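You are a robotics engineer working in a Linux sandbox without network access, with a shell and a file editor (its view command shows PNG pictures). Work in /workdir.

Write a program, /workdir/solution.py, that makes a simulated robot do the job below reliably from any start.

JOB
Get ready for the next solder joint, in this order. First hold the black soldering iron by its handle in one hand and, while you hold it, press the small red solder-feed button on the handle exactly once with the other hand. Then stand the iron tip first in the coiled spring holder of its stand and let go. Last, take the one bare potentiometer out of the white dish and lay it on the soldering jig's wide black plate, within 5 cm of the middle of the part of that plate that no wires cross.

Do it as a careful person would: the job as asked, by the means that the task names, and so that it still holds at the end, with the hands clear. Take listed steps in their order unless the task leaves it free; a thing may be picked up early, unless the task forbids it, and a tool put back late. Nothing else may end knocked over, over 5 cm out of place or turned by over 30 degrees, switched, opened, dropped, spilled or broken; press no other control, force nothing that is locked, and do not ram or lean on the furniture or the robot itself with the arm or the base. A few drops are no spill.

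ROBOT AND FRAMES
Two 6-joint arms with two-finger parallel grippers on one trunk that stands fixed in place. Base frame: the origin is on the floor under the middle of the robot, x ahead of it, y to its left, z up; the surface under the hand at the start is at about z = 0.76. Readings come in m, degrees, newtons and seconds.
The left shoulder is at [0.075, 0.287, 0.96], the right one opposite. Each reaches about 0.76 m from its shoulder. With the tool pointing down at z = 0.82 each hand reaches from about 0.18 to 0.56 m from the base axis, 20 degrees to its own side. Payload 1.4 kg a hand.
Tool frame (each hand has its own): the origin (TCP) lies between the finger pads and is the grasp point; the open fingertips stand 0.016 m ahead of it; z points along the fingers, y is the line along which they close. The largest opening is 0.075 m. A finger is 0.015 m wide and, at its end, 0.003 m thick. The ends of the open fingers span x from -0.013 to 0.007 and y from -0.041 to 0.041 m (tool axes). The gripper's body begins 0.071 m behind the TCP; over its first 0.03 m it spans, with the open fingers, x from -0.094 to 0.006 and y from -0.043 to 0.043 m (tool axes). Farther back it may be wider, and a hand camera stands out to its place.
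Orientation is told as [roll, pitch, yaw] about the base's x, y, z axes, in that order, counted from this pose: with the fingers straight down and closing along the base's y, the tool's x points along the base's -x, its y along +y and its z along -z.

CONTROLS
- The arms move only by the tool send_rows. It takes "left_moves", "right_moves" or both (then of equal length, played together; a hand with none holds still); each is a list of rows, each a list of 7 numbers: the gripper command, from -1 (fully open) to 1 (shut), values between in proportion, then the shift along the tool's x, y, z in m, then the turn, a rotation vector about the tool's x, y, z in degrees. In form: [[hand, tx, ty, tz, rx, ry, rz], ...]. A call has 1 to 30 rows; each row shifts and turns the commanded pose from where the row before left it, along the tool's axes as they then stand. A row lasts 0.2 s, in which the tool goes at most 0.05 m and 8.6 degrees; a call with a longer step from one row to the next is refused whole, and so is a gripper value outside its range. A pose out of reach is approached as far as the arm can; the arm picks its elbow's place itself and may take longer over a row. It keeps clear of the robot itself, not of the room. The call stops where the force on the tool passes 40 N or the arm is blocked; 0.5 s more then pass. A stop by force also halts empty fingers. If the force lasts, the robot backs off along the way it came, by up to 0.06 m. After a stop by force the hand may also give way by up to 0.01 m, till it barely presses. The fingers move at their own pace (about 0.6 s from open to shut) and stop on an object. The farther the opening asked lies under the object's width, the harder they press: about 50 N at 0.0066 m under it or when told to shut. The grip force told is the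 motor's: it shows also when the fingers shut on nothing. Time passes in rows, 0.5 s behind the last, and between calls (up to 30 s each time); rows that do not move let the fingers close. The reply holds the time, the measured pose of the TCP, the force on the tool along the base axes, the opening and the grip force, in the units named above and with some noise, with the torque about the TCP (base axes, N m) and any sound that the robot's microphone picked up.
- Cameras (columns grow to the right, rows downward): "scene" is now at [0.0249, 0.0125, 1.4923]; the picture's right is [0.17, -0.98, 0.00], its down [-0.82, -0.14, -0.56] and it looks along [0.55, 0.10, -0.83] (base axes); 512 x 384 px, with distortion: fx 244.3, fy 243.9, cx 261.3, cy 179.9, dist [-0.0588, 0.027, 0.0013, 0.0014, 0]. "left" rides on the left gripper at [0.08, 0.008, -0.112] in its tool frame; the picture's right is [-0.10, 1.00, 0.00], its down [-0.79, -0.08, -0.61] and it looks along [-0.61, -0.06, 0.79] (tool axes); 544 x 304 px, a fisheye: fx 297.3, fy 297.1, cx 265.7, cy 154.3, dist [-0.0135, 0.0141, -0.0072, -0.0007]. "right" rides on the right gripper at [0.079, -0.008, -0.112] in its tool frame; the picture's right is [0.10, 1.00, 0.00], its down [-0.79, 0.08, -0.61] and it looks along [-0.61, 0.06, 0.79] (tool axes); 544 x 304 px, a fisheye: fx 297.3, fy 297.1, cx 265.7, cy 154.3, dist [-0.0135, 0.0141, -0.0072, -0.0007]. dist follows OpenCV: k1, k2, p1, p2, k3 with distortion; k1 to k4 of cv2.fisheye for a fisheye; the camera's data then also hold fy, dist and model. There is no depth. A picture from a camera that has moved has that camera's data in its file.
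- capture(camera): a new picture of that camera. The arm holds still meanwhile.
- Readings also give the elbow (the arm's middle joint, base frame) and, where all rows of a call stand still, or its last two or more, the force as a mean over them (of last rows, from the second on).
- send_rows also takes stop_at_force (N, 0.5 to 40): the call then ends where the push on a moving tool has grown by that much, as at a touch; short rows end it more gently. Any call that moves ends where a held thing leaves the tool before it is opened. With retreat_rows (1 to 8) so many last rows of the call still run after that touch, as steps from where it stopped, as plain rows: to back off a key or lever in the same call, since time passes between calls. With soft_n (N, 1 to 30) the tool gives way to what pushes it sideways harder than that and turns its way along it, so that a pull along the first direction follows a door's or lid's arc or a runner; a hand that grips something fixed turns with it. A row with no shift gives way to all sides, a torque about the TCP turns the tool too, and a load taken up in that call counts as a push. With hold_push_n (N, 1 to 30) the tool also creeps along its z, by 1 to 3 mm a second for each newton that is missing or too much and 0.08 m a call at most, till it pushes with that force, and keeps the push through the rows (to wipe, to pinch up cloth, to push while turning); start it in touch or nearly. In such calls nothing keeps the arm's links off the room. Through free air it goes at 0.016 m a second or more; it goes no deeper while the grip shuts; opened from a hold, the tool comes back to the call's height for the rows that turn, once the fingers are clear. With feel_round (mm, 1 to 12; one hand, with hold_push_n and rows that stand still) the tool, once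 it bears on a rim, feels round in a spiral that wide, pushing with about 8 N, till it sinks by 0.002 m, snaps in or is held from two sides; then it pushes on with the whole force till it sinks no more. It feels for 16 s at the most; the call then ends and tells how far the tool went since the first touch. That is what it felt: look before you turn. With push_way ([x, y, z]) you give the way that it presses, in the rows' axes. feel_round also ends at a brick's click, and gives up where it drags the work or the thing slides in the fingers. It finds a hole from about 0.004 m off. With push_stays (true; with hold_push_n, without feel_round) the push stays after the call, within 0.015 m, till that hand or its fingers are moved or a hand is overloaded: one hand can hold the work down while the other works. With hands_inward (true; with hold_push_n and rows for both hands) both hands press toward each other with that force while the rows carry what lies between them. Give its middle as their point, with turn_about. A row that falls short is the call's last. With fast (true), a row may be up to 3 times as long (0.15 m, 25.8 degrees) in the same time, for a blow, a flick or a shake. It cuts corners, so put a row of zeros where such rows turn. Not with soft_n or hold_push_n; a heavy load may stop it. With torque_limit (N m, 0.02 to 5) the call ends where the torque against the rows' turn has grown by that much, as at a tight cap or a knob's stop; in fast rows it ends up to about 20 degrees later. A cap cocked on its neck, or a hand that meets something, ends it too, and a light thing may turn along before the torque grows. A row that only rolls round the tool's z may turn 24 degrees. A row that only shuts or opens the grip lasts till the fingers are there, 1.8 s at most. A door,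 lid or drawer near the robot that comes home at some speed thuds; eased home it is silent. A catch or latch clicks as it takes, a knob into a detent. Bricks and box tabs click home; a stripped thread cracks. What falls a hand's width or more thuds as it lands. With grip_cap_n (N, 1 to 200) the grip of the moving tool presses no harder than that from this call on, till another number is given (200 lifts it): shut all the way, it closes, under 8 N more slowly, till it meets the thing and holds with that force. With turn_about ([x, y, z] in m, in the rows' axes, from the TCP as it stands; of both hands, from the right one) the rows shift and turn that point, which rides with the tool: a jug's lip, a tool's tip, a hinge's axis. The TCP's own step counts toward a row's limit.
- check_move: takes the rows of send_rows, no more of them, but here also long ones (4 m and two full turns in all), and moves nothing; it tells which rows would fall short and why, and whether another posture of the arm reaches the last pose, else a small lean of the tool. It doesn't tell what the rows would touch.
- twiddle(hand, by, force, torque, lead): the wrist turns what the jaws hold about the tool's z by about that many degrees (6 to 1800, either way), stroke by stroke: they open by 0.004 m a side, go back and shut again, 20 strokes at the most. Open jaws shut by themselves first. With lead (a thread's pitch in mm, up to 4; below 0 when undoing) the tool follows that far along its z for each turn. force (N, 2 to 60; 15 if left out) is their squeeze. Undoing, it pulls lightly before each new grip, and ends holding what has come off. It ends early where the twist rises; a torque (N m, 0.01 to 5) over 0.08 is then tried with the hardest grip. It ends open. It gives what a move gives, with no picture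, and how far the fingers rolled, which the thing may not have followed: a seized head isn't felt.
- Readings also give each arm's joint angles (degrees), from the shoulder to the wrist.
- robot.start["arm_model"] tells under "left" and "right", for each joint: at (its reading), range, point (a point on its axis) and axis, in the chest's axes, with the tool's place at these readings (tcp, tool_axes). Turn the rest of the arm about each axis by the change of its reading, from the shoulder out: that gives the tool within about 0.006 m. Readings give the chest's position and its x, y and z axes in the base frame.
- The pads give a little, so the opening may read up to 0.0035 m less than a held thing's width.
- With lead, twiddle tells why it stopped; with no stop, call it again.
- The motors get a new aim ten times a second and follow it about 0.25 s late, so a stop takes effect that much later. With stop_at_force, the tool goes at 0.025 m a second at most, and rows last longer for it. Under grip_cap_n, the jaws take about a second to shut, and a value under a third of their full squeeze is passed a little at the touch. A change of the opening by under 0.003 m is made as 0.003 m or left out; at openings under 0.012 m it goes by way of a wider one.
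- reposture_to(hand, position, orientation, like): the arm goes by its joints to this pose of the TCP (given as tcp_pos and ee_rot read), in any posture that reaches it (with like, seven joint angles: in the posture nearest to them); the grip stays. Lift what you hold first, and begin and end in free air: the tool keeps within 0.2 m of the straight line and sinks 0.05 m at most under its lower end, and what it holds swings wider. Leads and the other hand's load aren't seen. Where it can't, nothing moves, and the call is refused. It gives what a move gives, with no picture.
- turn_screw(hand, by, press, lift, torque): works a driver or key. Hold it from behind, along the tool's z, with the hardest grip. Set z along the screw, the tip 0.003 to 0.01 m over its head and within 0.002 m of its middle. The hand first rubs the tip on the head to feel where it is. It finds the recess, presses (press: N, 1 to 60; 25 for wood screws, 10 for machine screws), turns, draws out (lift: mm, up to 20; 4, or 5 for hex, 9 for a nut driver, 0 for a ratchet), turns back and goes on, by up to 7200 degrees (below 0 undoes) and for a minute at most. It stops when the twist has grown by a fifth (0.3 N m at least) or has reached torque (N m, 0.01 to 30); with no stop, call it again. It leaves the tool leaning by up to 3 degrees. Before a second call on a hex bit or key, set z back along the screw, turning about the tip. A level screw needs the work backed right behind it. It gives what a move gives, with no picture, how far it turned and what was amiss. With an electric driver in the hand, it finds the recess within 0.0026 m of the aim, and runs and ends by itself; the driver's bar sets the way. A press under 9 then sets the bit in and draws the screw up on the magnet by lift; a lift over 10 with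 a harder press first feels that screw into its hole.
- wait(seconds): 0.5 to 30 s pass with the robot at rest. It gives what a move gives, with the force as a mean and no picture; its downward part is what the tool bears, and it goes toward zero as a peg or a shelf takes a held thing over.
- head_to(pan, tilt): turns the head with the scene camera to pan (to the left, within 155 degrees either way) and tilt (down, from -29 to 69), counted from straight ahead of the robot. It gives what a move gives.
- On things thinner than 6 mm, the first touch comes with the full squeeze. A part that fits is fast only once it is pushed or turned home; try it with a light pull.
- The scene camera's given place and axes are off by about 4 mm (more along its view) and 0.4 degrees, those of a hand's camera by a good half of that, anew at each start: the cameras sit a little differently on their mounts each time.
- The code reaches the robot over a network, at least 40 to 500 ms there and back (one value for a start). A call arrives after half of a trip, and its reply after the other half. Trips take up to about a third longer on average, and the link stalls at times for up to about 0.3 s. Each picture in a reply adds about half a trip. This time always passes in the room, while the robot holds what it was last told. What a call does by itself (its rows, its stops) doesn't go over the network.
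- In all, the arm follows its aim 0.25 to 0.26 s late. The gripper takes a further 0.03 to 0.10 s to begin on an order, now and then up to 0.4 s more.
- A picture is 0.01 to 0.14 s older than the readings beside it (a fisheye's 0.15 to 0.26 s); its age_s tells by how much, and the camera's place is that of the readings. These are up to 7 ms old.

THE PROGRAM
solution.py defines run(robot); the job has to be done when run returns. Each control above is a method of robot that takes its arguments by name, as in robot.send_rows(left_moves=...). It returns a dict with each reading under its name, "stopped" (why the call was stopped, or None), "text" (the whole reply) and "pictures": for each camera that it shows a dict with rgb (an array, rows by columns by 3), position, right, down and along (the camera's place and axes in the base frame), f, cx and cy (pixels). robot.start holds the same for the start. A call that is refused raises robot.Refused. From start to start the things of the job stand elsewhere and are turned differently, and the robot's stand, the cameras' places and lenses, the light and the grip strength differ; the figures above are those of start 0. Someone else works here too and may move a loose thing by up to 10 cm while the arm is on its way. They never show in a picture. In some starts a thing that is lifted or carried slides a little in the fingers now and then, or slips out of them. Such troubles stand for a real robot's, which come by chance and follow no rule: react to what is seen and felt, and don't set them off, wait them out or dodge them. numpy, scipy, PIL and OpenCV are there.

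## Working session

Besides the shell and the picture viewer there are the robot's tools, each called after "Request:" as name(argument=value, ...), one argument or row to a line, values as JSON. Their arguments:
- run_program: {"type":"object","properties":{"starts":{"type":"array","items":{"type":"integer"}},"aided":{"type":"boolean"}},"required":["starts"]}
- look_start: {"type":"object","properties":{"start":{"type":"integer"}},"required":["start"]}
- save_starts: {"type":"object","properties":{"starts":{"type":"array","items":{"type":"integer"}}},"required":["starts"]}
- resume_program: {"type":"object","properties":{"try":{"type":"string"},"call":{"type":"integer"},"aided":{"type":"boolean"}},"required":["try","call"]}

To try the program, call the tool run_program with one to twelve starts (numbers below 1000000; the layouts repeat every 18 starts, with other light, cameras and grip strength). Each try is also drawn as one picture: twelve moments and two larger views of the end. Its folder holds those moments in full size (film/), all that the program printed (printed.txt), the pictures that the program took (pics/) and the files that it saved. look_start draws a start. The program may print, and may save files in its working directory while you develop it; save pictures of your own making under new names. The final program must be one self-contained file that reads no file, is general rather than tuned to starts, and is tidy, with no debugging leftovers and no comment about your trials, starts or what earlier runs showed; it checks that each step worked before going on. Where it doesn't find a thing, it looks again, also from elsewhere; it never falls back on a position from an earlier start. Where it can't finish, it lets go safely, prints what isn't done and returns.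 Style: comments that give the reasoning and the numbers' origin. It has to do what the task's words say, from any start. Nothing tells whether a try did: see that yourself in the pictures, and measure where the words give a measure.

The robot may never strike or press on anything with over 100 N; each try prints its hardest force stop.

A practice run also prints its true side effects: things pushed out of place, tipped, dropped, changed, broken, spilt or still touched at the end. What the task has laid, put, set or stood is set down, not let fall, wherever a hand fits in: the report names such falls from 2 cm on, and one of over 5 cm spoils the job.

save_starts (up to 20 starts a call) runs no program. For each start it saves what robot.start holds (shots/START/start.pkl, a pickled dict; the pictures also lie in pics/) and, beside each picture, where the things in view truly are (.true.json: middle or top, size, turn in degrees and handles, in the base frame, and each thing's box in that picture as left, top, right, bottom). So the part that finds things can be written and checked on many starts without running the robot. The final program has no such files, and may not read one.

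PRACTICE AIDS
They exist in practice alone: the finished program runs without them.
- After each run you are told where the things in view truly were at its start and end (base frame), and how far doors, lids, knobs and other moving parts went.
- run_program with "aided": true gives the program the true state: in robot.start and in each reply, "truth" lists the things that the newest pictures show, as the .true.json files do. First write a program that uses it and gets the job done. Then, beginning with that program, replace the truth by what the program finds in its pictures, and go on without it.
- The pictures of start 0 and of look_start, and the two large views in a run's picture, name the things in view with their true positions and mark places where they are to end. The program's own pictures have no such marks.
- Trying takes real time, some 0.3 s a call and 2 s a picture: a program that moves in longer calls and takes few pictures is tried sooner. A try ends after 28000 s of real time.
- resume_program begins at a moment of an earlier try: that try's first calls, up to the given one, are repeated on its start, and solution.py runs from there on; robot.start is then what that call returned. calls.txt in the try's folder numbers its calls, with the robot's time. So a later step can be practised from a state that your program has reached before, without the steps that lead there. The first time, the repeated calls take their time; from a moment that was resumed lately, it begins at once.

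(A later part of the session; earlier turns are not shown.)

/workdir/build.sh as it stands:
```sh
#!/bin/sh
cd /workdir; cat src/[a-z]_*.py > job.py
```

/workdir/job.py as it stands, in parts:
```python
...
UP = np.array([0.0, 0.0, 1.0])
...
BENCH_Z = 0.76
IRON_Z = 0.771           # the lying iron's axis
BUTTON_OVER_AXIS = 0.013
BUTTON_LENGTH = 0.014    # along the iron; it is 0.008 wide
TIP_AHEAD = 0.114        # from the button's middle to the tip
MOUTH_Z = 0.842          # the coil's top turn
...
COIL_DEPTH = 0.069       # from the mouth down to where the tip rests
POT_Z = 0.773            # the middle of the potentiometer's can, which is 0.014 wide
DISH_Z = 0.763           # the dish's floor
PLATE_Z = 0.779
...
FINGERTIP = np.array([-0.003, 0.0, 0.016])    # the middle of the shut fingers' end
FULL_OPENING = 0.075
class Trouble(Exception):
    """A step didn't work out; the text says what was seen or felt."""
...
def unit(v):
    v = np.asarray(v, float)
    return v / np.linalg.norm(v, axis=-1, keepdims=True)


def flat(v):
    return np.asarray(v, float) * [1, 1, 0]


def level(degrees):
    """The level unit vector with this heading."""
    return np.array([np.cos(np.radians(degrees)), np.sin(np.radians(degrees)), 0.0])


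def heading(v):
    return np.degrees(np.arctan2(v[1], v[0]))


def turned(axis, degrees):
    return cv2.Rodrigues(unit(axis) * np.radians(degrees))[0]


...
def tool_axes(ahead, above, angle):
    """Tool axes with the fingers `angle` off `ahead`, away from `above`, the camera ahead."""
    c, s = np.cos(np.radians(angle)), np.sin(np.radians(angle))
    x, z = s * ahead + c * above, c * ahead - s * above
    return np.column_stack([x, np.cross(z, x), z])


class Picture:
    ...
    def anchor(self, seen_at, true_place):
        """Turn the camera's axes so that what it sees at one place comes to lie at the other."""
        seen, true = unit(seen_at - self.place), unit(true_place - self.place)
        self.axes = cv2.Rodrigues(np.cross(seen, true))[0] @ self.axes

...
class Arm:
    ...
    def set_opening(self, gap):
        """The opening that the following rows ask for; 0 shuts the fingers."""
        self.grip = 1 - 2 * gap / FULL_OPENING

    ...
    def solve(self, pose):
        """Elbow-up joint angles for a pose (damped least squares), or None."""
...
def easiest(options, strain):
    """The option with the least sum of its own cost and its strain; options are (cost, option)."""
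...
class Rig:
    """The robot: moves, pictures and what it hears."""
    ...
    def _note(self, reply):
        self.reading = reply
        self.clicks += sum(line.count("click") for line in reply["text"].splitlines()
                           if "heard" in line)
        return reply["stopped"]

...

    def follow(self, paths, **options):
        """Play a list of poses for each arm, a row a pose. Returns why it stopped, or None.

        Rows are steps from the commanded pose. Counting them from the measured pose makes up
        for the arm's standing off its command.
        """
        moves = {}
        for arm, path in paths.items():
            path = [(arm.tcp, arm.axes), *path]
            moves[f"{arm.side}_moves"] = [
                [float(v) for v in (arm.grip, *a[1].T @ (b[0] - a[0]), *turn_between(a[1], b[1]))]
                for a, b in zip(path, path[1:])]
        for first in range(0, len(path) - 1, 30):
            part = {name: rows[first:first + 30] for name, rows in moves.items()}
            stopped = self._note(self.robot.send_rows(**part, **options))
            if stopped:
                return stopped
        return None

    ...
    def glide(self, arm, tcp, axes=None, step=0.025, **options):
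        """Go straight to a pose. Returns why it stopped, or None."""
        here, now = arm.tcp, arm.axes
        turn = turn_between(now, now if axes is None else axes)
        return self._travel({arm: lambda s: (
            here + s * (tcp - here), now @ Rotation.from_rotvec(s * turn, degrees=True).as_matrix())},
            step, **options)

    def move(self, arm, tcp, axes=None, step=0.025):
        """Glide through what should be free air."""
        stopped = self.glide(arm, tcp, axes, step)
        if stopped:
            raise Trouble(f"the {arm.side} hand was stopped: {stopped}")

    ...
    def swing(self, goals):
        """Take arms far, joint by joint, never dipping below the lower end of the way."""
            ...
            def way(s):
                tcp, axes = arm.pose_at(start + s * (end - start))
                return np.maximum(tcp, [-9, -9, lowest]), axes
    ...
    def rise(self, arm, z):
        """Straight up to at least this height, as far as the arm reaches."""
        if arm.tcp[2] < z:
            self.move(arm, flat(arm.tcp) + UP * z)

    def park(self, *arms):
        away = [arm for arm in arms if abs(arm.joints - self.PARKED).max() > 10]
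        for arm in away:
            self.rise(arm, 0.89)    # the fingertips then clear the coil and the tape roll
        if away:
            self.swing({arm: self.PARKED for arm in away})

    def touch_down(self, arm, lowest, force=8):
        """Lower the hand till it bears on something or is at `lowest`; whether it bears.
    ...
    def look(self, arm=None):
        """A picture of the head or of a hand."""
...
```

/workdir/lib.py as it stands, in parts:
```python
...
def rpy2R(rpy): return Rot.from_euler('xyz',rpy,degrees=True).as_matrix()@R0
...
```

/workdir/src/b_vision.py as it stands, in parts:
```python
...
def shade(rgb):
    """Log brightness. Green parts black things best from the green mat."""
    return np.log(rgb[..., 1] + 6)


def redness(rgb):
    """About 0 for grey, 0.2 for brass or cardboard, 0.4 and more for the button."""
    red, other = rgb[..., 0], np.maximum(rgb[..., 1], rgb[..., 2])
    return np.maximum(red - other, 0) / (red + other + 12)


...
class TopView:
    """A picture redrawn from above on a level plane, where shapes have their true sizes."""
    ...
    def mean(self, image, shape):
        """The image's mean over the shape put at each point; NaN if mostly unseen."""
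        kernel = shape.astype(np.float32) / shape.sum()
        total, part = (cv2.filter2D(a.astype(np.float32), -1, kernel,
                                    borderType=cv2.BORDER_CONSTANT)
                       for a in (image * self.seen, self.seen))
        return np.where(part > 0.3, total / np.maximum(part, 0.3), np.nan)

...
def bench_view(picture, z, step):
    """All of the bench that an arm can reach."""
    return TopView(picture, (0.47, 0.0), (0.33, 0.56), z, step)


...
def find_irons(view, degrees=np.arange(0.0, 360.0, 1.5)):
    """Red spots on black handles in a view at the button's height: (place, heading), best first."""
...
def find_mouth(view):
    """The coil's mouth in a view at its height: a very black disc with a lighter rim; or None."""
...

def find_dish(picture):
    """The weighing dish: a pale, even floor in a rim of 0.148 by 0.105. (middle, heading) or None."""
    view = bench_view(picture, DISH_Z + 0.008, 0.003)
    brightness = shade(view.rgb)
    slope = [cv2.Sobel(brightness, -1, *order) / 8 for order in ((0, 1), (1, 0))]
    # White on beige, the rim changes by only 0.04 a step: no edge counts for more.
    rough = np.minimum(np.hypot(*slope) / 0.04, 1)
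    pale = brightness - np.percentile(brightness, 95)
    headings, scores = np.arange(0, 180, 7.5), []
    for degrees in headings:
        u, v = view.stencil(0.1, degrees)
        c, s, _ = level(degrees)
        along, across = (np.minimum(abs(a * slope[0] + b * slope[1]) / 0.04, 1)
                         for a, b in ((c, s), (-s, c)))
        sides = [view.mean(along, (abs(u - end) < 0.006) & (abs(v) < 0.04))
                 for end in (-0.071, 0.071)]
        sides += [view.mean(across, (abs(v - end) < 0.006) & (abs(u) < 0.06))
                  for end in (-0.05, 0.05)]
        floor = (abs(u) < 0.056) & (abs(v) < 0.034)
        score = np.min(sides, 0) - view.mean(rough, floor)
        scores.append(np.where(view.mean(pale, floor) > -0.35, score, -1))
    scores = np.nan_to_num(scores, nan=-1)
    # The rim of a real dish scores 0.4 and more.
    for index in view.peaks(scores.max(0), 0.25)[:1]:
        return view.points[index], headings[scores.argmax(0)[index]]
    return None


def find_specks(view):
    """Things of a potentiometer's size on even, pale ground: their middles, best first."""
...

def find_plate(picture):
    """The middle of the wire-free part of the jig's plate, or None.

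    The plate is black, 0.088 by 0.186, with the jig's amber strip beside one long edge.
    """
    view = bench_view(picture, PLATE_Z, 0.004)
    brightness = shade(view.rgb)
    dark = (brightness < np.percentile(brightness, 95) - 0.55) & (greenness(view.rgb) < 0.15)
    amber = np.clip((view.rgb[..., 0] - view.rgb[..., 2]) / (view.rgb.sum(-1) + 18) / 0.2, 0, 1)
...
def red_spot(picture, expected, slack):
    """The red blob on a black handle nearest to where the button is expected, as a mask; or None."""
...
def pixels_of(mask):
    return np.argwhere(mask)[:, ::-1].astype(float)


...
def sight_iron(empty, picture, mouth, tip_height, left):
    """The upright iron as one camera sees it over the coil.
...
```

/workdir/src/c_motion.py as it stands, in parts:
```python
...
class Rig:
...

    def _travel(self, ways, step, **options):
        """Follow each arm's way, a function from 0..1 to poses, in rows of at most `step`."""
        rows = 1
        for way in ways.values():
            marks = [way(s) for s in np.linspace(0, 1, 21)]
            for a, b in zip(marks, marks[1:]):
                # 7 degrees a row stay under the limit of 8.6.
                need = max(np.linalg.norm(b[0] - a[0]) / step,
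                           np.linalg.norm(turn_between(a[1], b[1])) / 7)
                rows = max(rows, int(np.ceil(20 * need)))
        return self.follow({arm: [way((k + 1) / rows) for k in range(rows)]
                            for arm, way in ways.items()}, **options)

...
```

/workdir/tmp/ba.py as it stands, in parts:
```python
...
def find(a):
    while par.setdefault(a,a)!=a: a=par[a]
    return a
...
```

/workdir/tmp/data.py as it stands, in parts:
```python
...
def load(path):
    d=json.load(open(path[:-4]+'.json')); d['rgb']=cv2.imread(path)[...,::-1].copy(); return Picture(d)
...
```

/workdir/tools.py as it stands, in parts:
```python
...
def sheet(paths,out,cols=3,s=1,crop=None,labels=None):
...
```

```bash
cd /workdir; python3 - <<'E'
s=open('src/b_vision.py').read()
s=s.replace('''def find_dish(picture):
    """The weighing dish: a pale, even floor in a rim of 0.148 by 0.105. (middle, heading) or None."""
    view = bench_view(picture, DISH_Z + 0.008, 0.003)
    brightness = shade(view.rgb)
''','''def find_dish(view):
    """The weighing dish: a pale, even floor in a rim of 0.148 by 0.105. (middle, heading) or None."""
    brightness = shade(view.rgb)
''')
s=s.replace('''def find_plate(picture):''','''def find_pot_in_dish(picture, dish):
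    """The speck that lies on the dish's floor, or None."""
    middle, degrees = dish
    for place, score in find_specks(TopView(picture, middle, 0.11, POT_Z, 0.001)):
        off = flat(place - middle)
        if abs(off @ level(degrees)) < 0.06 and abs(off @ level(degrees + 90)) < 0.038 and score > 0.2:
            return place
    return None


def find_plate(picture):''')
open('src/b_vision.py','w').write(s)
E
cat > src/d_job.py <<'E'


# --------------------------------------------------------------------------------- job

# The iron is held behind its button, so that the other hand gets at that. The fingers lean 67
# degrees off the tip, the camera on the tip's side: only so can the wrist later stand it up.
HOLD_BEHIND = 0.035
HOLD_ANGLE = 67


def lying_iron_axes(degrees):
    return tool_axes(level(degrees), UP, HOLD_ANGLE)


def holds_iron(rig):
    return 0.015 < rig.right.gap < 0.032    # handle and hose are 0.025 wide


def need_iron_in_hand(rig):
    if not holds_iron(rig):
        raise Trouble("the iron is not in the hand")


def survey(rig, find, what, *arms):
    """Find something with the head, from other angles too, with these arms out of the way."""
    rig.park(*arms)
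    for pan, tilt in ((0, 55), (-20, 60), (20, 60), (0, 45)):
        rig.head_to(pan, tilt)
        found = find(rig.look())
        if found is not None:
            return found
    raise Trouble(f"the head doesn't see {what}")


def iron_on_bench(picture):
    for button, degrees in find_irons(bench_view(picture, IRON_Z + BUTTON_OVER_AXIS, 0.002)):
        if button[1] < 0.2:    # within the right arm's reach
            return button, degrees
    return None


def iron_below(rig, button, degrees, slack):
    """Find the iron again with the right hand's camera, near where it should be."""
    view = TopView(rig.look(rig.right), button, slack + 0.03, IRON_Z + BUTTON_OVER_AXIS, 0.001)
    for place, found in find_irons(view, degrees + np.arange(-60.0, 60.0, 1.0)):
        if np.linalg.norm(place - button) < slack:
            return place, found
    raise Trouble("the iron is no longer where it was")


def pick_iron(rig):
    hand = rig.right
    button, degrees = survey(rig, iron_on_bench, "the iron", rig.left, rig.right)
    log("head iron", button, degrees)

    def over(height, ahead=0.0):
        """The pose over the grasp; the jaws turn the iron a little if the wrist can't."""
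        tcp = flat(button + (ahead - HOLD_BEHIND) * level(degrees)) + UP * (BENCH_Z + 0.018 + height)
        return easiest([(abs(turn) / 2, (tcp, lying_iron_axes(degrees + turn)))
                        for turn in range(-20, 21, 4)], hand.strain)

    hand.set_opening(0.052)
    rig.swing({hand: over(0.11, 0.05)})
    button, degrees = iron_below(rig, button, degrees, 0.13)
    log("look iron", button, degrees)
    for _ in range(4):
        aim = button
        rig.move(hand, *over(0.045))
        button, degrees = iron_below(rig, button, degrees, 0.06)
        log("hover iron", button, degrees)
        if np.linalg.norm(button - aim) < 0.015:
            break
    rig.place(hand, *over(0.035))
    # The hand's true height is up to 0.01 off its reading, so the fingertips feel for the bench.
    rig.touch_down(hand, BENCH_Z - 0.005)
    log("touch", hand.tcp)
    if hand.tcp[2] > BENCH_Z + 0.032:
        raise Trouble("the fingers met something above the bench")
    ahead, off = iron_in_hand(rig)
    log("before grip", ahead, off)
    if abs(ahead[0] - HOLD_BEHIND) > 0.012 or abs(off) > 0.013:
        raise Trouble("the handle is not between the fingers")
    rig.fingers(hand, 0.0)
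    log("gap", hand.gap)
    need_iron_in_hand(rig)


def button_in_hand(rig):
    """The button as the right hand's camera sees it: (its pixels, its place in tool axes)."""
    hand = rig.right
    picture = rig.look(hand)
    c, s, _ = level(HOLD_ANGLE)
    ahead, above = hand.axes @ [s, 0, c], hand.axes @ [c, 0, -s]
    # With the fingertips on the bench the button's top lies 0.006 over the TCP.
    expected = hand.tcp + HOLD_BEHIND * ahead + 0.006 * above
    mask = red_spot(picture, expected, 90)
    if mask is None:
        raise Trouble("the right hand doesn't see the button")
    ray = picture.ray(pixels_of(mask).mean(0))
    button = picture.place + ray * ((expected - picture.place) @ above) / (ray @ above)
    return mask, (button - hand.tcp) @ hand.axes


def iron_in_hand(rig):
    mask, button = button_in_hand(rig)
    c, s, _ = level(HOLD_ANGLE)
    return [button @ [s, 0, c]], button[1]


def press_button(rig):
    holder, presser = rig.right, rig.left
    start = holder.tcp

    def presser_axes(degrees):
        """Shut fingers from the tip's side, their 0.015 wide end across the iron.

        At 50 degrees off upright they clear both the barrel and the right hand's camera.
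        """
        left, fingers = level(degrees + 90), -(level(degrees) * np.sin(np.radians(50))
                                               + UP * np.cos(np.radians(50)))
        return np.column_stack([left, np.cross(fingers, left), fingers])

    def strain(option):
        tcp, degrees = option
        return (holder.strain((tcp, lying_iron_axes(degrees)))
                + presser.strain((tcp + 0.06 * level(degrees) + UP * 0.03, presser_axes(degrees)),
                                 (tcp + 0.10 * level(degrees) + UP * 0.08, presser_axes(degrees))))

    # The iron stays low and over the clear place where it lay, in case it slips. At 0.87 the
    # left hand passes over the coil.
    tcp, degrees = easiest([(15 * np.hypot(x - 0.02, y) + abs(degrees - 95) / 30,
                             (flat(start) + [x, y, 0.87], degrees))
                            for x in (0.02, 0.06) for y in (0.0, 0.04, 0.08, 0.12)
                            for degrees in (80, 95, 110)], strain)
    log("press at", tcp, degrees, strain((tcp, degrees)))
    rig.rise(holder, 0.85)
    rig.move(holder, tcp, lying_iron_axes(degrees))
    need_iron_in_hand(rig)

    whole, in_hand = button_in_hand(rig)
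    button, ahead, axes = holder.tcp + holder.axes @ in_hand, level(degrees), presser_axes(degrees)
    log("in hand", in_hand, "button", button)

    def tip_at(point):
        return point - axes @ FINGERTIP

    def aim_again():
        """The left camera gives the line to the button; how far along it is kept as it was."""
        picture = rig.look(presser)
        mask = red_spot(picture, button, 70)
        if mask is None:
            raise Trouble("the left hand doesn't see the button")
        ray = picture.ray(pixels_of(mask).mean(0))
        return picture.place + ray * (ray @ (button - picture.place)), ray

    presser.set_opening(0.0)
    rig.swing({presser: (tip_at(button + 0.09 * ahead + 0.075 * UP), axes)})
    rig.move(presser, tip_at(button + 0.05 * ahead + 0.045 * UP), axes)
    button, ray = aim_again()
    log("left sees", button, ray)
    # The right camera looks squarely at the button. The fingertip creeps along the left
    # camera's line till it hides the button's front from there: that gives the missing depth.
    button = button - 0.014 * ray
    rows = np.flatnonzero(whole.any(1))
    for _ in range(10):
        rig.place(presser, tip_at(button + 0.018 * UP), axes)
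        need_iron_in_hand(rig)
        button, ray = aim_again()
        picture = rig.look(holder)
        red = redness(cv2.GaussianBlur(picture.rgb, (0, 0), 0.8)) > 0.2
        hidden = (whole & ~red).sum(1) > 0.4 * whole.sum(1)
        share = hidden[rows].mean()
        tip = presser.tcp + presser.axes @ FINGERTIP
        log("hover", (tip - button) * 1000, "share", share)
        if share > 0.15:
            # The fingertip's middle lies 0.003 behind the edge that hides the button.
            tip_ahead = BUTTON_LENGTH * (0.5 - share) + 0.003
            button = button + ray * ((tip - button) @ ahead - tip_ahead) / (ray @ ahead)
            if share < 0.85:
                break
        else:
            button = button + 0.008 * ray
    else:
        raise Trouble("the fingertip didn't come over the button")
    rig.place(presser, tip_at(button + 0.012 * UP), axes)
    log("final", button, presser.tcp + presser.axes @ FINGERTIP)
    rig.debug("over button")

    # Down in short steps till the click. It comes at 1.2 of the 2 mm and at about 2 N.
    rig.clicks, down = 0, 0.0
    while not rig.clicks and down < 0.03:
        rig.follow({presser: [(presser.tcp - 0.003 * UP, presser.axes)]})
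        down += 0.003
        log("down", down, presser.tcp + presser.axes @ FINGERTIP, holder.tcp, rig.clicks)
    here, now = presser.tcp, presser.axes
    deeper = [(here - 0.004 * UP, now)] * 3 if rig.clicks else []
    rig.follow({presser: deeper + [(here + (UP + 0.7 * ahead) * s, now) for s in (0.012, 0.03, 0.05, 0.075)]})
    log("clicks", rig.clicks)
    if not rig.clicks:
        raise Trouble("the button didn't click")


def stand_iron(rig):
    hand, eye = rig.right, rig.left
    need_iron_in_hand(rig)
    _, in_hand = button_in_hand(rig)
    c, s, _ = level(HOLD_ANGLE)
    tip = in_hand - BUTTON_OVER_AXIS * np.array([c, 0, -s]) + TIP_AHEAD * np.array([s, 0, c])
    mouth = survey(rig, lambda picture: find_mouth(bench_view(picture, MOUTH_Z, 0.002)),
                   "the coil", eye)

    def tip_over(height, axes):
        return mouth + UP * height - axes @ tip, axes

    axes = easiest([(abs(degrees - 45) / 20, tool_axes(-UP, -level(degrees), HOLD_ANGLE))
                    for degrees in range(15, 80, 10)],
                   lambda axes: hand.strain(tip_over(-COIL_DEPTH, axes), tip_over(0.03, axes)))

    # The left camera watches from the side, at a wide angle to the head's line of sight.
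    def watching(degrees, distance, lean):
        eye_axes = tool_axes(-level(degrees), UP, 90 + lean)
        sight = level(degrees) * np.cos(np.radians(28)) - UP * np.sin(np.radians(28))
        return mouth - distance * sight - eye_axes @ [0.08, 0.008, -0.112], eye_axes

    from_head = heading(mouth)
    post = easiest([(abs(turn - 70) / 15 + (distance - 0.25) * 15,
                     watching(from_head - turn, distance, 33))
                    for turn in (40, 50, 60, 70) for distance in (0.25, 0.3, 0.35, 0.4)], eye.strain)
    log("post", post[0], eye.solve(post), hand.solve(tip_over(0.03, axes)), hand.solve(tip_over(-COIL_DEPTH, axes)))
    eye.set_opening(FULL_OPENING)
    rig.swing({eye: post})

    def view_of_mouth(arm):
        picture = rig.look(arm)
        seen = find_mouth(TopView(picture, mouth, 0.09, MOUTH_Z, 0.001))
        if seen is None or (arm is None and np.linalg.norm(seen - mouth) > 0.02):
            raise Trouble("the coil is no longer where it was")
        # The mouth is what both cameras see: it takes out the error of each one's direction.
        picture.anchor(seen, mouth)
        return picture

    empty = [view_of_mouth(arm) for arm in (eye, None)]

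    def measure(height):
        """Where the iron's axis passes the mouth, its lean, and the tip's height."""
        sights = [sight_iron(before, view_of_mouth(arm), mouth, height, -hand.axes[:, 1] * -1)
                  for before, arm in zip(empty, (eye, None))]
        across, offsets, leans, heights, matches = (np.array(v) for v in zip(*sights))
        offset, lean = (np.r_[np.linalg.solve(across[:, :2], v), 0] for v in (offsets, leans))
        # An iron that stands beyond the mouth looks higher than it is; its nut is what counts.
        sight = mouth - eye.tcp - eye.axes @ [0.08, 0.008, -0.112]
        beyond = (offset + lean * (height + 0.07)) @ flat(sight) / (flat(sight) @ flat(sight))
        height = heights[0] + beyond * sight[2]
        log("measure", offset * 1000, np.degrees(lean), height, "match", matches, heights)
        rig.debug("measure", mouth)
        return offset, lean, height

    # Turn the iron upright where it is, high enough for the tip to pass over everything.
    rig.rise(hand, 0.93)
    rig.swing({hand: (flat(hand.tcp + tip_over(0, axes)[0]) / 2 + UP * tip_over(0.05, axes)[0][2], axes)})
    rig.move(hand, *tip_over(0.05, axes))
    height = 0.025
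    rig.place(hand, *tip_over(height, axes))
    for _ in range(4):
        need_iron_in_hand(rig)
        offset, lean, height = measure(height)
        if np.linalg.norm(offset) < 0.003 and np.linalg.norm(lean) < 0.09:
            break
        # Right the iron about its tip, and bring that over the mouth.
        now = hand.tcp + hand.axes @ tip
        axes = cv2.Rodrigues(np.cross(lean, UP) * 0.7)[0] @ hand.axes
        rig.place(hand, now - offset - lean * height + UP * (0.02 - height) - axes @ tip, axes)
        height = 0.02
    along = unit(UP + lean)
    rig.glide(hand, hand.tcp - along * (height + 0.025), step=0.004, stop_at_force=10)
    offset, lean, height = measure(-0.025)
    rest = hand.tcp[2] - height - COIL_DEPTH
    rig.move(hand, hand.tcp - offset)
    rig.touch_down(hand, rest - 0.012)
    log("short of the floor by", hand.tcp[2] - rest)
    measure(hand.tcp[2] - rest - COIL_DEPTH)
    rig.fingers(hand, FULL_OPENING)
    rig.move(hand, hand.tcp - 0.08 * hand.axes[:, 2])
    measure(-COIL_DEPTH)
    rig.park(hand)


def pot_axes(degrees, lean, place):
    """Fingers down, the camera toward a heading, leaning away from the left shoulder."""
    return turned(np.cross(place - [0.06, 0.3, 0], UP), lean) @ tool_axes(level(degrees), UP, 90)


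def move_pot(rig):
    hand = rig.left

    def dish_and_pot(picture):
        dish = find_dish(bench_view(picture, DISH_Z + 0.008, 0.003))
        pot = dish and find_pot_in_dish(picture, dish)
        return None if pot is None else (dish, pot)

    dish, pot = survey(rig, dish_and_pot, "the potentiometer in its dish", rig.left, rig.right)
    goal = survey(rig, find_plate, "the jig's plate")
    log("head", dish, pot, goal)

    def easy_axes(place, heights):
        return easiest([(lean / 8, pot_axes(90, lean, place)) for lean in range(0, 41, 5)],
                       lambda axes: hand.strain(*[(place + UP * h, axes) for h in heights]))

    axes = easy_axes(pot, (0.0, 0.09))
    hand.set_opening(0.06)
    rig.swing({hand: (pot + UP * 0.09 + 0.015 * level(90), axes)})
    picture = rig.look(hand)
    dish = find_dish(TopView(picture, dish[0], 0.2, DISH_Z + 0.008, 0.003))
    pot = dish and find_pot_in_dish(picture, dish)
    log("look", dish, pot)
    if pot is None:
        raise Trouble("the left hand doesn't see the potentiometer in its dish")
    axes = easy_axes(pot, (0.0, 0.04))
    hand.set_opening(0.045)
    rig.move(hand, pot + UP * 0.035, axes)
    near = [p for p, _ in find_specks(TopView(rig.look(hand), pot, 0.05, POT_Z, 0.001)) if np.linalg.norm(p - pot) < 0.025]
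    log("hover", near)
    if not near:
        raise Trouble("the potentiometer is no longer where it was")
    pot = near[0]
    hand.set_opening(0.036)
    rig.place(hand, pot + UP * 0.03, axes)
    rig.touch_down(hand, DISH_Z - 0.003)
    log("touch", hand.tcp)
    rig.look(hand)
    rig.fingers(hand, 0.0)
    log("gap", hand.gap)
    rig.rise(hand, hand.tcp[2] + 0.045)
    rig.look(hand)
    rig.move(hand, flat(goal) + UP * hand.tcp[2], easy_axes(goal, (0.015, 0.05)))
    rig.touch_down(hand, PLATE_Z - 0.003)
    log("plate touch", hand.tcp, hand.gap)
    rig.fingers(hand, 0.035)
    rig.rise(hand, hand.tcp[2] + 0.05)
    rig.look(hand)
    rig.park(hand)
    rig.look()


def run(robot):
    rig = Rig(robot)
    try:
        pick_iron(rig)
        press_button(rig)
        stand_iron(rig)
    except Trouble as trouble:
        print("TROUBLE", trouble)
        return
    try:
        move_pot(rig)
    except Trouble as trouble:
        print("TROUBLE", trouble)
E
python3 - <<'E'
s=open('/workdir/src/c_motion.py').read()
s=s.replace('''    def follow(self''','''    def head_to(self, pan, tilt):
        if abs(np.array(self.reading["head pan, tilt"]) - [pan, tilt]).max() > 1:
            self._note(self.robot.head_to(pan=pan, tilt=tilt))

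    def follow(self''')
open('/workdir/src/c_motion.py','w').write(s)
E
cat > solution.py <<'E'
# dev wrapper: runs job.py with logging
import sys, pickle, traceback; sys.path.insert(0,'/workdir')
import numpy as np, job
np.set_printoptions(precision=4,suppress=True,linewidth=200)
class Spy:
    def __init__(s,robot): s._r=robot; s.start=robot.start; s.Refused=robot.Refused; s.last=robot.start; s.log=[]; s.truth=None; s.n=0; s.out=open('dev.txt','w'); s.npic=0
    def __getattr__(s,name):
        def call(**kw):
            r=getattr(s._r,name)(**kw); s.n+=1
            if name=='capture':
                c=kw['camera']; s.truth=r.get('truth')
                s.log.append(dict(cam=c,pic=r['pictures'][c],read={k:v for k,v in s.last.items() if k not in('pictures','arm_model','truth','text')},truth=s.truth,call=s.n,tag=''))
            else:
                s.last=r
                x=[l for l in r['text'].split('\n') if 'heard' in l]
                if x or r['stopped']: s.say('  *',r['stopped'] or '',x)
            return r
        return call
    def say(s,*a):
        print(f'[c{s.n} p{len(s.log)-1} t{s.last["clock"]}]',*[f'{v:.4g}' if isinstance(v,float) else v for v in a],file=s.out,flush=True)
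        if s.log and not s.log[-1]['tag']: s.log[-1]['tag']=str(a[0])
def run(robot):
    spy=Spy(robot); job.log=spy.say; job.print=spy.say
    def debug(rig,tag,*a):
        T={t['name']:t for t in reversed(spy.truth or [])}
        if 'soldering iron' in T and 'solder feed button' in T and 'spring holder' in T and tag=='measure':
            i,u=T['soldering iron'],T['solder feed button']; n=-job.unit(u['axis']); B=np.array(u['centre'])-0.011*n; t=B-np.array(i['handles'][0]); t=job.unit(t-n*(t@n))
            M=np.array(T['spring holder']['top'])+[0.002,0.001,0.065]; tip=B+0.114*t
            spy.say('   true ',((B+t*(M[2]-B[2])/t[2])-M)*1000,np.degrees(job.flat(t/t[2])),tip[2]-M[2])
    job.Rig.debug=debug
    try: job.run(spy)
    except Exception: spy.say(traceback.format_exc()); print('CRASH')
    finally: pickle.dump(spy.log,open('log.pkl','wb'))
E
./build.sh; python3 -c "
import sys; sys.path.insert(0,'/workdir')
import lib,job
s=lib.start(0); print([k for k in s if 'head' in k or k in('text','stopped')])
from job import *
print(tool_axes(-level(-85),UP,90+33).round(2)); print((turned(UP,-85)@lib.rpy2R([0,-33,0])).round(2)); a=tool_axes(level(90),UP,67); print(a.round(2),np.cross(UP,level(90)))"
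```

```text
['stopped', 'text', 'head pan, tilt']
[[-0.07  1.    0.05]
 [ 0.84  0.09 -0.54]
 [-0.54  0.   -0.84]]
[[-0.07  1.    0.05]
 [ 0.84  0.09 -0.54]
 [-0.54  0.   -0.84]]
[[ 0.    1.    0.  ]
 [ 0.92 -0.    0.39]
 [ 0.39 -0.   -0.92]] [-1.000000e+00  6.123234e-17  0.000000e+00]
```

```bash
cd /workdir; sed -i 's/-hand.axes\[:, 1\] \* -1/-hand.axes[:, 1]/' src/d_job.py; ./build.sh
```

```text
(no output)
```

Request:
run_program(
  starts=[0],
  aided=true,
)

```text
start 0: the program ran to its end; ended at 73 s after 58 calls; force stops 0; side effects: iron is still touched; picture: runs/010_start0/film.png
truly, at the start (base frame, m): soldering iron middle [0.353, -0.209, 0.771], turned 106.0 degrees; solder feed button middle [0.356, -0.208, 0.782], slid to -0.0 (shut 0.0, open 0.002); spring holder top [0.564, -0.116, 0.777], turned -90.0 degrees; jig-held potentiometer middle [0.52, 0.286, 0.773], turned -90.0 degrees; black jig plate top [0.38, 0.095, 0.779], turned -95.0 degrees; short paper sheet middle [0.387, -0.158, 0.76], its own corners [[0.311, -0.076, 0.76], [0.297, -0.216, 0.761], [0.461, -0.234, 0.76], [0.479, -0.106, 0.76]], 100% lying open; pen cap middle [0.457, -0.152, 0.763], turned 94.0 degrees; lower paper sheet middle [0.428, -0.045, 0.76], its own corners [[0.326, 0.062, 0.76], [0.305, -0.128, 0.761], [0.53, -0.154, 0.76], [0.55, 0.039, 0.76]], 100% lying open; potentiometer shaft middle [0.344, 0.036, 0.77], turned to 150.0 degrees (shut 0.0, open 300.0); jig-held potentiometer middle [0.345, 0.048, 0.772], turned -95.0 degrees; potentiometer shaft middle [0.36, 0.034, 0.77], turned to 150.0 degrees (shut 0.0, open 300.0); potentiometer shaft middle [0.375, 0.033, 0.77], turned to 150.0 degrees (shut 0.0, open 300.0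); packing tape roll middle [0.513, -0.224, 0.797], turned -90.0 degrees; jig-held potentiometer middle [0.361, 0.046, 0.772], turned -95.0 degrees; potentiometer shaft middle [0.391, 0.031, 0.77], turned to 150.0 degrees (shut 0.0, open 300.0); jig-held potentiometer middle [0.376, 0.045, 0.772], turned -95.0 degrees
truly, at the end (base frame, m): soldering iron middle [0.388, -0.201, 0.865], turned 94.0 degrees; solder feed button middle [0.393, -0.2, 0.877], slid to -0.0 (shut 0.0, open 0.002); spring holder top [0.564, -0.116, 0.777], turned -90.0 degrees; black jig plate top [0.38, 0.095, 0.779], turned -95.0 degrees; short paper sheet middle [0.387, -0.158, 0.76], its own corners [[0.311, -0.076, 0.76], [0.297, -0.216, 0.76], [0.461, -0.234, 0.76], [0.479, -0.106, 0.76]], 100% lying open; packing tape roll middle [0.513, -0.224, 0.797], turned -90.0 degrees; pen cap middle [0.457, -0.152, 0.763], turned 95.0 degrees; circuit board middle [0.517, -0.214, 0.761], turned -97.0 degrees; lower paper sheet middle [0.428, -0.045, 0.76], its own corners [[0.326, 0.062, 0.76], [0.305, -0.128, 0.761], [0.53, -0.154, 0.76], [0.55, 0.039, 0.76]], 100% lying open; tip sponge middle [0.536, -0.067, 0.769]; iron stand middle [0.563, -0.095, 0.804], turned -132.0 degrees; potentiometer shaft middle [0.453, 0.026, 0.771], turned to 150.0 degrees (shut 0.0, open 300.0); potentiometer shaft middle [0.36, 0.034, 0.77], turned to 150.0 degrees (shut 0.0, open 300.0); potentiometer shaft middle [0.469, 0.025, 0.771], turned to 150.0 degrees (shut 0.0, open 300.0); potentiometer shaft middle [0.344, 0.035, 0.77], turned to 150.0 degrees (shut 0.0, open 300.0); spare solder spool middle [0.57, -0.395, 0.775], turned -90.0 degrees
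truly, parts that move: solder feed button slides from 0 (shut) to 2 (open) mm: -0 at the start, -0 to 0.6 on the way, -0 at the end; potentiometer shaft turns from 0 (shut) to 300 (open) degrees: 150 at the start, 150 to 150 on the way, 150 at the end; potentiometer shaft turns from 0 (shut) to 300 (open) degrees: 150 at the start, 150 to 150 on the way, 150 at the end; potentiometer shaft turns from 0 (shut) to 300 (open) degrees: 150 at the start, 150 to 150 on the way, 150 at the end; potentiometer shaft turns from 0 (shut) to 300 (open) degrees: 150 at the start, 150 to 150 on the way, 150 at the end; lead plug turns from 0 (shut) to 100 (open) degrees: -0 at the start, -0 to -0 on the way, -0 at the end; lead plug turns from 0 (shut) to 100 (open) degrees: 0 at the start, 0 to 0 on the way, 0 at the end; lead plug turns from 0 (shut) to 100 (open) degrees: -0 at the start, -0 to -0 on the way, -0 at the end
```

```bash
cd /workdir; cat runs/010_*/dev.txt
```

```text
[c3 p0 t4.9] head iron [ 0.3551 -0.2016  0.784 ] 106.9
[c7 p2 t10.9] look iron [ 0.3593 -0.2073  0.784 ] 109.6
[c11 p4 t15.2] hover iron [ 0.3542 -0.2112  0.784 ] 111.7
[c13 p4 t20.8]   * stopped in row 15 (right hand): the force on the tool changed by as much as was asked; the commanded pose now lies on the row's line, as far along as the tool got []
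[c14 p4 t22.7]   * stopped in row 5 (right hand): the force on the tool changed by as much as was asked; the commanded pose now lies on the row's line, as far along as the tool got []
[c14 p4 t22.7] touch [ 0.3705 -0.2423  0.7738]
[c17 p6 t24.6] before grip [np.float64(0.03833865906996239)] -0.005942
[c18 p6 t26.5] gap 0.0248
[c18 p6 t26.5] press at [ 0.3902 -0.2429  0.87  ] 95 0
[c23 p8 t31.6] in hand [0.038  0.0032 0.0096] button [ 0.3905 -0.2042  0.8758]
[c28 p10 t41.4] left sees [ 0.3923 -0.2105  0.886 ] [ 0.4608 -0.7125 -0.529 ]
[c36 p14 t49.1] hover [ 3.7203  0.7063 18.0942] share 0
[c44 p18 t56.2] hover [ 1.0066 -1.608  18.5461] share 0.4375
[c46 p18 t59.0] final [ 0.3931 -0.2118  0.8829] [ 0.3936 -0.2139  0.8971]
[c47 p18 t60.1] down 0.003 [ 0.3949 -0.2144  0.8975] [ 0.3905 -0.2433  0.8707] 0
[c48 p18 t61.2] down 0.006 [ 0.3959 -0.2149  0.8965] [ 0.3905 -0.2433  0.8707] 0
[c49 p18 t62.3] down 0.009 [ 0.3952 -0.2147  0.893 ] [ 0.3905 -0.2433  0.8707] 0
[c50 p18 t63.4] down 0.012 [ 0.3959 -0.2151  0.8906] [ 0.3905 -0.2433  0.8707] 0
[c51 p18 t64.5] down 0.015 [ 0.3958 -0.2155  0.8882] [ 0.3905 -0.2433  0.8707] 0
[c52 p18 t65.6] down 0.018 [ 0.3967 -0.2166  0.8875] [ 0.3905 -0.2432  0.8708] 0
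[c53 p18 t66.8] down 0.021 [ 0.3969 -0.2173  0.887 ] [ 0.3908 -0.2431  0.8709] 0
[c54 p18 t67.8] down 0.024 [ 0.3969 -0.218   0.8859] [ 0.3908 -0.243   0.8709] 0
[c55 p18 t68.9] down 0.027 [ 0.3977 -0.2184  0.8854] [ 0.3908 -0.2437  0.8705] 0
[c56 p18 t70.0] down 0.03 [ 0.3983 -0.2199  0.885 ] [ 0.391  -0.2439  0.8702] 0
[c57 p18 t71.1] down 0.033 [ 0.3983 -0.2204  0.8845] [ 0.3911 -0.2444  0.8696] 0
[c58 p18 t72.9] clicks 0
[c58 p18 t72.9] TROUBLE the button didn't click
```

```bash
cd /workdir; cat >> tmp/data.py <<'E'
def rlog(run,s=None): return pickle.load(open(glob.glob(f'/workdir/runs/{run:03d}_start{"*" if s is None else s}')[0]+'/log.pkl','rb'))
def show(run,s,idx,out='/workdir/tmp/a.png',cols=3,scale=1,crop=None):
    M=rlog(run,s); sheet([M[i]['pic']['rgb'] for i in idx],out,cols,scale,crop,[f"{i} {M[i]['cam']} {M[i]['tag']}" for i in idx])
E
cd tmp; python3 -c "
from data import *
show(10,0,[6,10,12,14,16,18])
import glob; print(glob.glob('/workdir/runs/010_start0/film/*'))"; cat ../runs/005_*/printed.txt | cut -c1-140 | head -30
```

```text
['/workdir/runs/010_start0/film/11_73s.png', '/workdir/runs/010_start0/film/02_11s.png', '/workdir/runs/010_start0/film/04_28s.png', '/workdir/runs/010_start0/film/09_66s.png', '/workdir/runs/010_start0/film/01_5s.png', '/workdir/runs/010_start0/film/00_0s.png', '/workdir/runs/010_start0/film/03_23s.png', '/workdir/runs/010_start0/film/08_54s.png', '/workdir/runs/010_start0/film/10_71s.png', '/workdir/runs/010_start0/film/06_43s.png', '/workdir/runs/010_start0/film/07_49s.png', '/workdir/runs/010_start0/film/05_38s.png']
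0 [0.3662, -0.0695, 0.9105] [0.7, 1.2, 1.6] [0.3603, -0.1019, 0.8813] [2.1, 0.4, -1.0] ([0.364, -0.077, 0.879], -0.0) 4 []
1 [0.3663, -0.07, 0.9094] [-2.1, 1.5, 2.2] [0.3603, -0.1019, 0.8813] [2.9, 0.4, -2.2] ([0.364, -0.077, 0.879], -0.0) 4 []
2 [0.3665, -0.0701, 0.9065] [0.4, 0.4, 1.9] [0.3603, -0.1019, 0.8813] [1.9, 0.5, -2.1] ([0.364, -0.077, 0.879], -0.0) 4 []
3 [0.3668, -0.0697, 0.9023] [4.0, -1.4, 0.8] [0.3602, -0.1019, 0.8813] [3.3, 0.0, -1.6] ([0.364, -0.077, 0.879], -0.0) 4 []
4 [0.3669, -0.0703, 0.9] [1.0, 0.5, 2.6] [0.3602, -0.1019, 0.8813] [3.4, 0.3, -2.0] ([0.364, -0.077, 0.879], -0.0) 4 []
5 [0.3673, -0.071, 0.8984] [3.9, -1.6, 2.6] [0.3606, -0.1024, 0.881] [3.6, 0.6, -1.5] ([0.365, -0.077, 0.878], 0.0005) 4 []
   iron {'centre': [0.36, -0.078, 0.867], 'yaw': 89.0, 'tilt': 4} btn ([0.365, -0.077, 0.878], 0.0005, [-0.04, -0.06, -1.0])
   iron {'centre': [0.36, -0.078, 0.867], 'yaw': 89.0, 'tilt': 4} btn ([0.365, -0.077, 0.878], 0.0005, [-0.04, -0.06, -1.0])
6 [0.3673, -0.0713, 0.8979] [-0.4, -0.1, 2.8] [0.3606, -0.1028, 0.8806] [2.9, 0.5, -2.2] ([0.365, -0.078, 0.877], 0.0006) 4 []
7 [0.3678, -0.0716, 0.8962] [-1.9, 1.8, 3.5] [0.361, -0.1033, 0.8801] [1.3, -0.3, -2.2] ([0.365, -0.078, 0.876], 0.0012) 5 ['heard: click']
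8 [0.3676, -0.0725, 0.8951] [0.6, 1.0, 3.4] [0.3612, -0.1043, 0.8798] [3.2, 0.7, -1.7] ([0.365, -0.079, 0.875], 0.0017) 5 []
   iron {'centre': [0.361, -0.08, 0.865], 'yaw': 89.0, 'tilt': 5} btn ([0.365, -0.079, 0.875], 0.0017, [-0.04, -0.07, -1.0])
   iron {'centre': [0.361, -0.08, 0.865], 'yaw': 89.0, 'tilt': 5} btn ([0.365, -0.079, 0.875], 0.0017, [-0.04, -0.08, -1.0])
9 [0.3679, -0.0732, 0.894] [0.0, 1.3, 3.5] [0.3614, -0.1048, 0.8793] [3.0, 0.0, -2.0] ([0.365, -0.08, 0.874], 0.002) 5 []
10 [0.368, -0.0737, 0.8931] [-0.8, 1.1, 4.8] [0.3615, -0.1057, 0.8788] [2.1, 0.0, -1.8] ([0.366, -0.081, 0.873], 0.002) 5 []
11 [0.3683, -0.0746, 0.8919] [-1.6, 1.4, 4.2] [0.3618, -0.1066, 0.8782] [2.1, 0.8, -2.9] ([0.366, -0.082, 0.872], 0.002) 6 []
12 [0.3685, -0.075, 0.8909] [-0.3, 0.6, 5.3] [0.3621, -0.1074, 0.8776] [2.9, 0.7, -3.0] ([0.366, -0.083, 0.872], 0.002) 6 []
   iron {'centre': [0.362, -0.084, 0.862], 'yaw': 89.0, 'tilt': 6} btn ([0.366, -0.083, 0.872], 0.002, [-0.03, -0.1, -0.99])
   iron {'centre': [0.362, -0.084, 0.862], 'yaw': 89.0, 'tilt': 6} btn ([0.366, -0.083, 0.872], 0.002, [-0.03, -0.1, -0.99])
[]
   iron {'centre': [0.36, -0.081, 0.865], 'yaw': 89.0, 'tilt': 5} btn ([0.364, -0.079, 0.876], -0.0, [-0.04, -0.08, -1.0])
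   iron {'centre': [0.36, -0.081, 0.865], 'yaw': 89.0, 'tilt': 5} btn ([0.364, -0.079, 0.876], -0.0, [-0.04, -0.08, -1.0])
```

View /workdir/tmp/a.png

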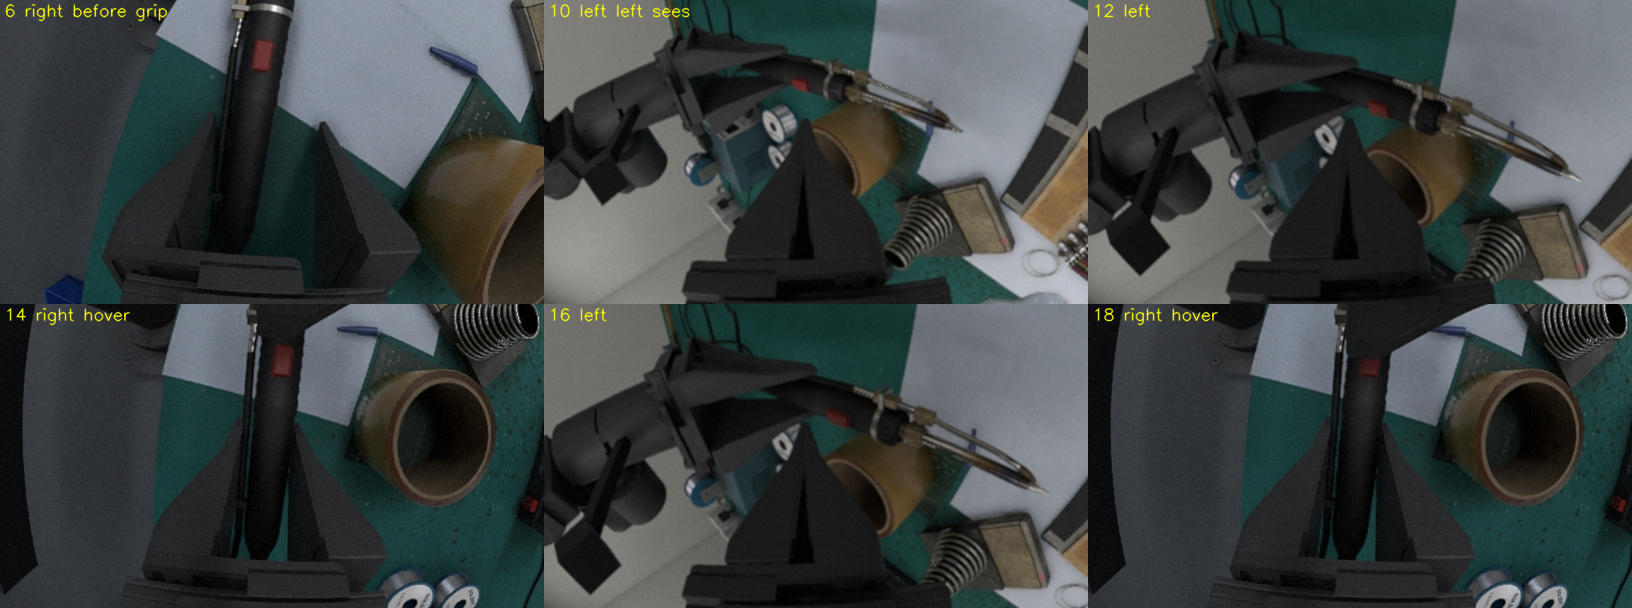

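```bash
cd /workdir; python3 - <<'E'
s=open('src/d_job.py').read()
a=s.index("    # Down in short steps till the click."); b=s.index("def stand_iron")
s=s[:a]+'''    # Down in short steps till the click, which comes at 1.2 of the 2 mm and takes about 3 N.
    # The wrists give 5 mm for each newton, and as the left one does, its fingertip would slide
    # toward the holding fingers: so once it is in touch the steps slant the other way.
    rig.clicks, steps = 0, []
    while not rig.clicks and len(steps) < 11 and presser.tcp[2] > tip_at(button)[2] - 0.02:
        steps.append(0.006 * (-UP if len(steps) < 3 else 0.35 * ahead - UP))
        rig.nudge(presser, axes, steps[-1:])
        log("down", len(steps), presser.tcp + presser.axes @ FINGERTIP, holder.tcp, rig.clicks)
    # One step more takes it to its stop. Then straight back the way it came, and away.
    more = [steps[-1], np.zeros(3), np.zeros(3)] if rig.clicks else []
    back = -np.sum(steps + more, 0) / 3
    rig.nudge(presser, axes, more + [back] * 3 + [0.02 * (UP + ahead)] * 3)
    log("clicks", rig.clicks)
    if not rig.clicks:
        raise Trouble("the button didn't click")


'''+s[b:]
s=s.replace('''        tcp = flat(button + (ahead - HOLD_BEHIND) * level(degrees)) + UP * (BENCH_Z + 0.018 + height)
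''','''        # Handle and feed hose together have their middle 0.003 left of the button.
        tcp = (flat(button) + (ahead - HOLD_BEHIND) * level(degrees) + 0.003 * level(degrees + 90)
               + UP * (BENCH_Z + 0.018 + height))
''').replace("hand.set_opening(0.052)","hand.set_opening(0.055)").replace("abs(off) > 0.013","abs(off - 0.003) > 0.013")
open('src/d_job.py','w').write(s)
s=open('src/c_motion.py').read()
s=s.replace('''    def _travel(self''','''    def nudge(self, arm, axes, shifts):
        """Shift the command itself, a row a shift, while a load bends the hand off these axes."""
        rows = [[arm.grip, *map(float, shift @ axes), 0, 0, 0] for shift in shifts]
        return self._note(self.robot.send_rows(**{f"{arm.side}_moves": rows}))

    def _travel(self''')
open('src/c_motion.py','w').write(s)
E
./build.sh
```

```text
(no output)
```

Request:
run_program(
  starts=[0],
  aided=true,
)

```text
start 0: the program ran to its end; ended at 138 s after 104 calls; force stops 0; side effects: none; picture: runs/011_start0/film.png
truly, at the start (base frame, m): soldering iron middle [0.353, -0.209, 0.771], turned 106.0 degrees; solder feed button middle [0.356, -0.208, 0.782], slid to -0.0 (shut 0.0, open 0.002); spring holder top [0.564, -0.116, 0.777], turned -90.0 degrees; jig-held potentiometer middle [0.52, 0.286, 0.773], turned -90.0 degrees; black jig plate top [0.38, 0.095, 0.779], turned -95.0 degrees; short paper sheet middle [0.387, -0.158, 0.76], its own corners [[0.311, -0.076, 0.76], [0.297, -0.216, 0.761], [0.461, -0.234, 0.76], [0.479, -0.106, 0.76]], 100% lying open; pen cap middle [0.457, -0.152, 0.763], turned 94.0 degrees; lower paper sheet middle [0.428, -0.045, 0.76], its own corners [[0.326, 0.062, 0.76], [0.305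, -0.128, 0.761], [0.53, -0.154, 0.76], [0.55, 0.039, 0.76]], 100% lying open; potentiometer shaft middle [0.344, 0.036, 0.77], turned to 150.0 degrees (shut 0.0, open 300.0); jig-held potentiometer middle [0.345, 0.048, 0.772], turned -95.0 degrees; potentiometer shaft middle [0.36, 0.034, 0.77], turned to 150.0 degrees (shut 0.0, open 300.0); potentiometer shaft middle [0.375, 0.033, 0.77], turned to 150.0 degrees (shut 0.0, open 300.0); packing tape roll middle [0.513, -0.224, 0.797], turned -90.0 degrees; jig-held potentiometer middle [0.361, 0.046, 0.772], turned -95.0 degrees; potentiometer shaft middle [0.391, 0.031, 0.77], turned to 150.0 degrees (shut 0.0, open 300.0); jig-held potentiometer middle [0.376, 0.045, 0.772], turned -95.0 degrees
truly, at the end (base frame, m): soldering iron middle [0.579, -0.117, 0.887], turned -153.0 degrees; solder feed button middle [0.567, -0.118, 0.889], slid to -0.0 (shut 0.0, open 0.002); spring holder top [0.565, -0.124, 0.777], turned -89.0 degrees; jig-held potentiometer middle [0.52, 0.286, 0.773], turned -90.0 degrees; black jig plate top [0.38, 0.095, 0.779], turned -95.0 degrees; potentiometer shaft middle [0.5, 0.022, 0.771], turned to 150.0 degrees (shut 0.0, open 300.0); potentiometer shaft middle [0.484, 0.024, 0.771], turned to 150.0 degrees (shut 0.0, open 300.0); lead wire middle [0.501, 0.069, 0.78], turned to -0.1 degrees (shut 0.0, open 100.0); lead wire middle [0.485, 0.07, 0.78], turned to -0.7 degrees (shut 0.0, open 100.0); wired potentiometer middle [0.485, 0.036, 0.772], turned -95.0 degrees; wired potentiometer middle [0.501, 0.035, 0.772], turned -95.0 degrees; potentiometer shaft middle [0.469, 0.025, 0.771], turned to 150.0 degrees (shut 0.0, open 300.0); wired potentiometer middle [0.47, 0.037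, 0.772], turned -95.0 degrees; lead wire middle [0.469, 0.071, 0.78], turned to -0.7 degrees (shut 0.0, open 100.0); potentiometer shaft middle [0.453, 0.026, 0.771], turned to 150.0 degrees (shut 0.0, open 300.0); wired potentiometer middle [0.454, 0.039, 0.772], turned -95.0 degrees
truly, parts that move: solder feed button slides from 0 (shut) to 2 (open) mm: -0 at the start, -0 to 0.8 on the way, -0 at the end; potentiometer shaft turns from 0 (shut) to 300 (open) degrees: 150 at the start, 150 to 150 on the way, 150 at the end; potentiometer shaft turns from 0 (shut) to 300 (open) degrees: 150 at the start, 150 to 150 on the way, 150 at the end; potentiometer shaft turns from 0 (shut) to 300 (open) degrees: 150 at the start, 150 to 150 on the way, 150 at the end; potentiometer shaft turns from 0 (shut) to 300 (open) degrees: 150 at the start, 150 to 150 on the way, 150 at the end; lead plug turns from 0 (shut) to 100 (open) degrees: -0 at the start, -0 to -0 on the way, -0 at the end; lead plug turns from 0 (shut) to 100 (open) degrees: 0 at the start, 0 to 0 on the way, 0 at the end; lead plug turns from 0 (shut) to 100 (open) degrees: -0 at the start, -0 to -0 on the way, -0 at the end
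```

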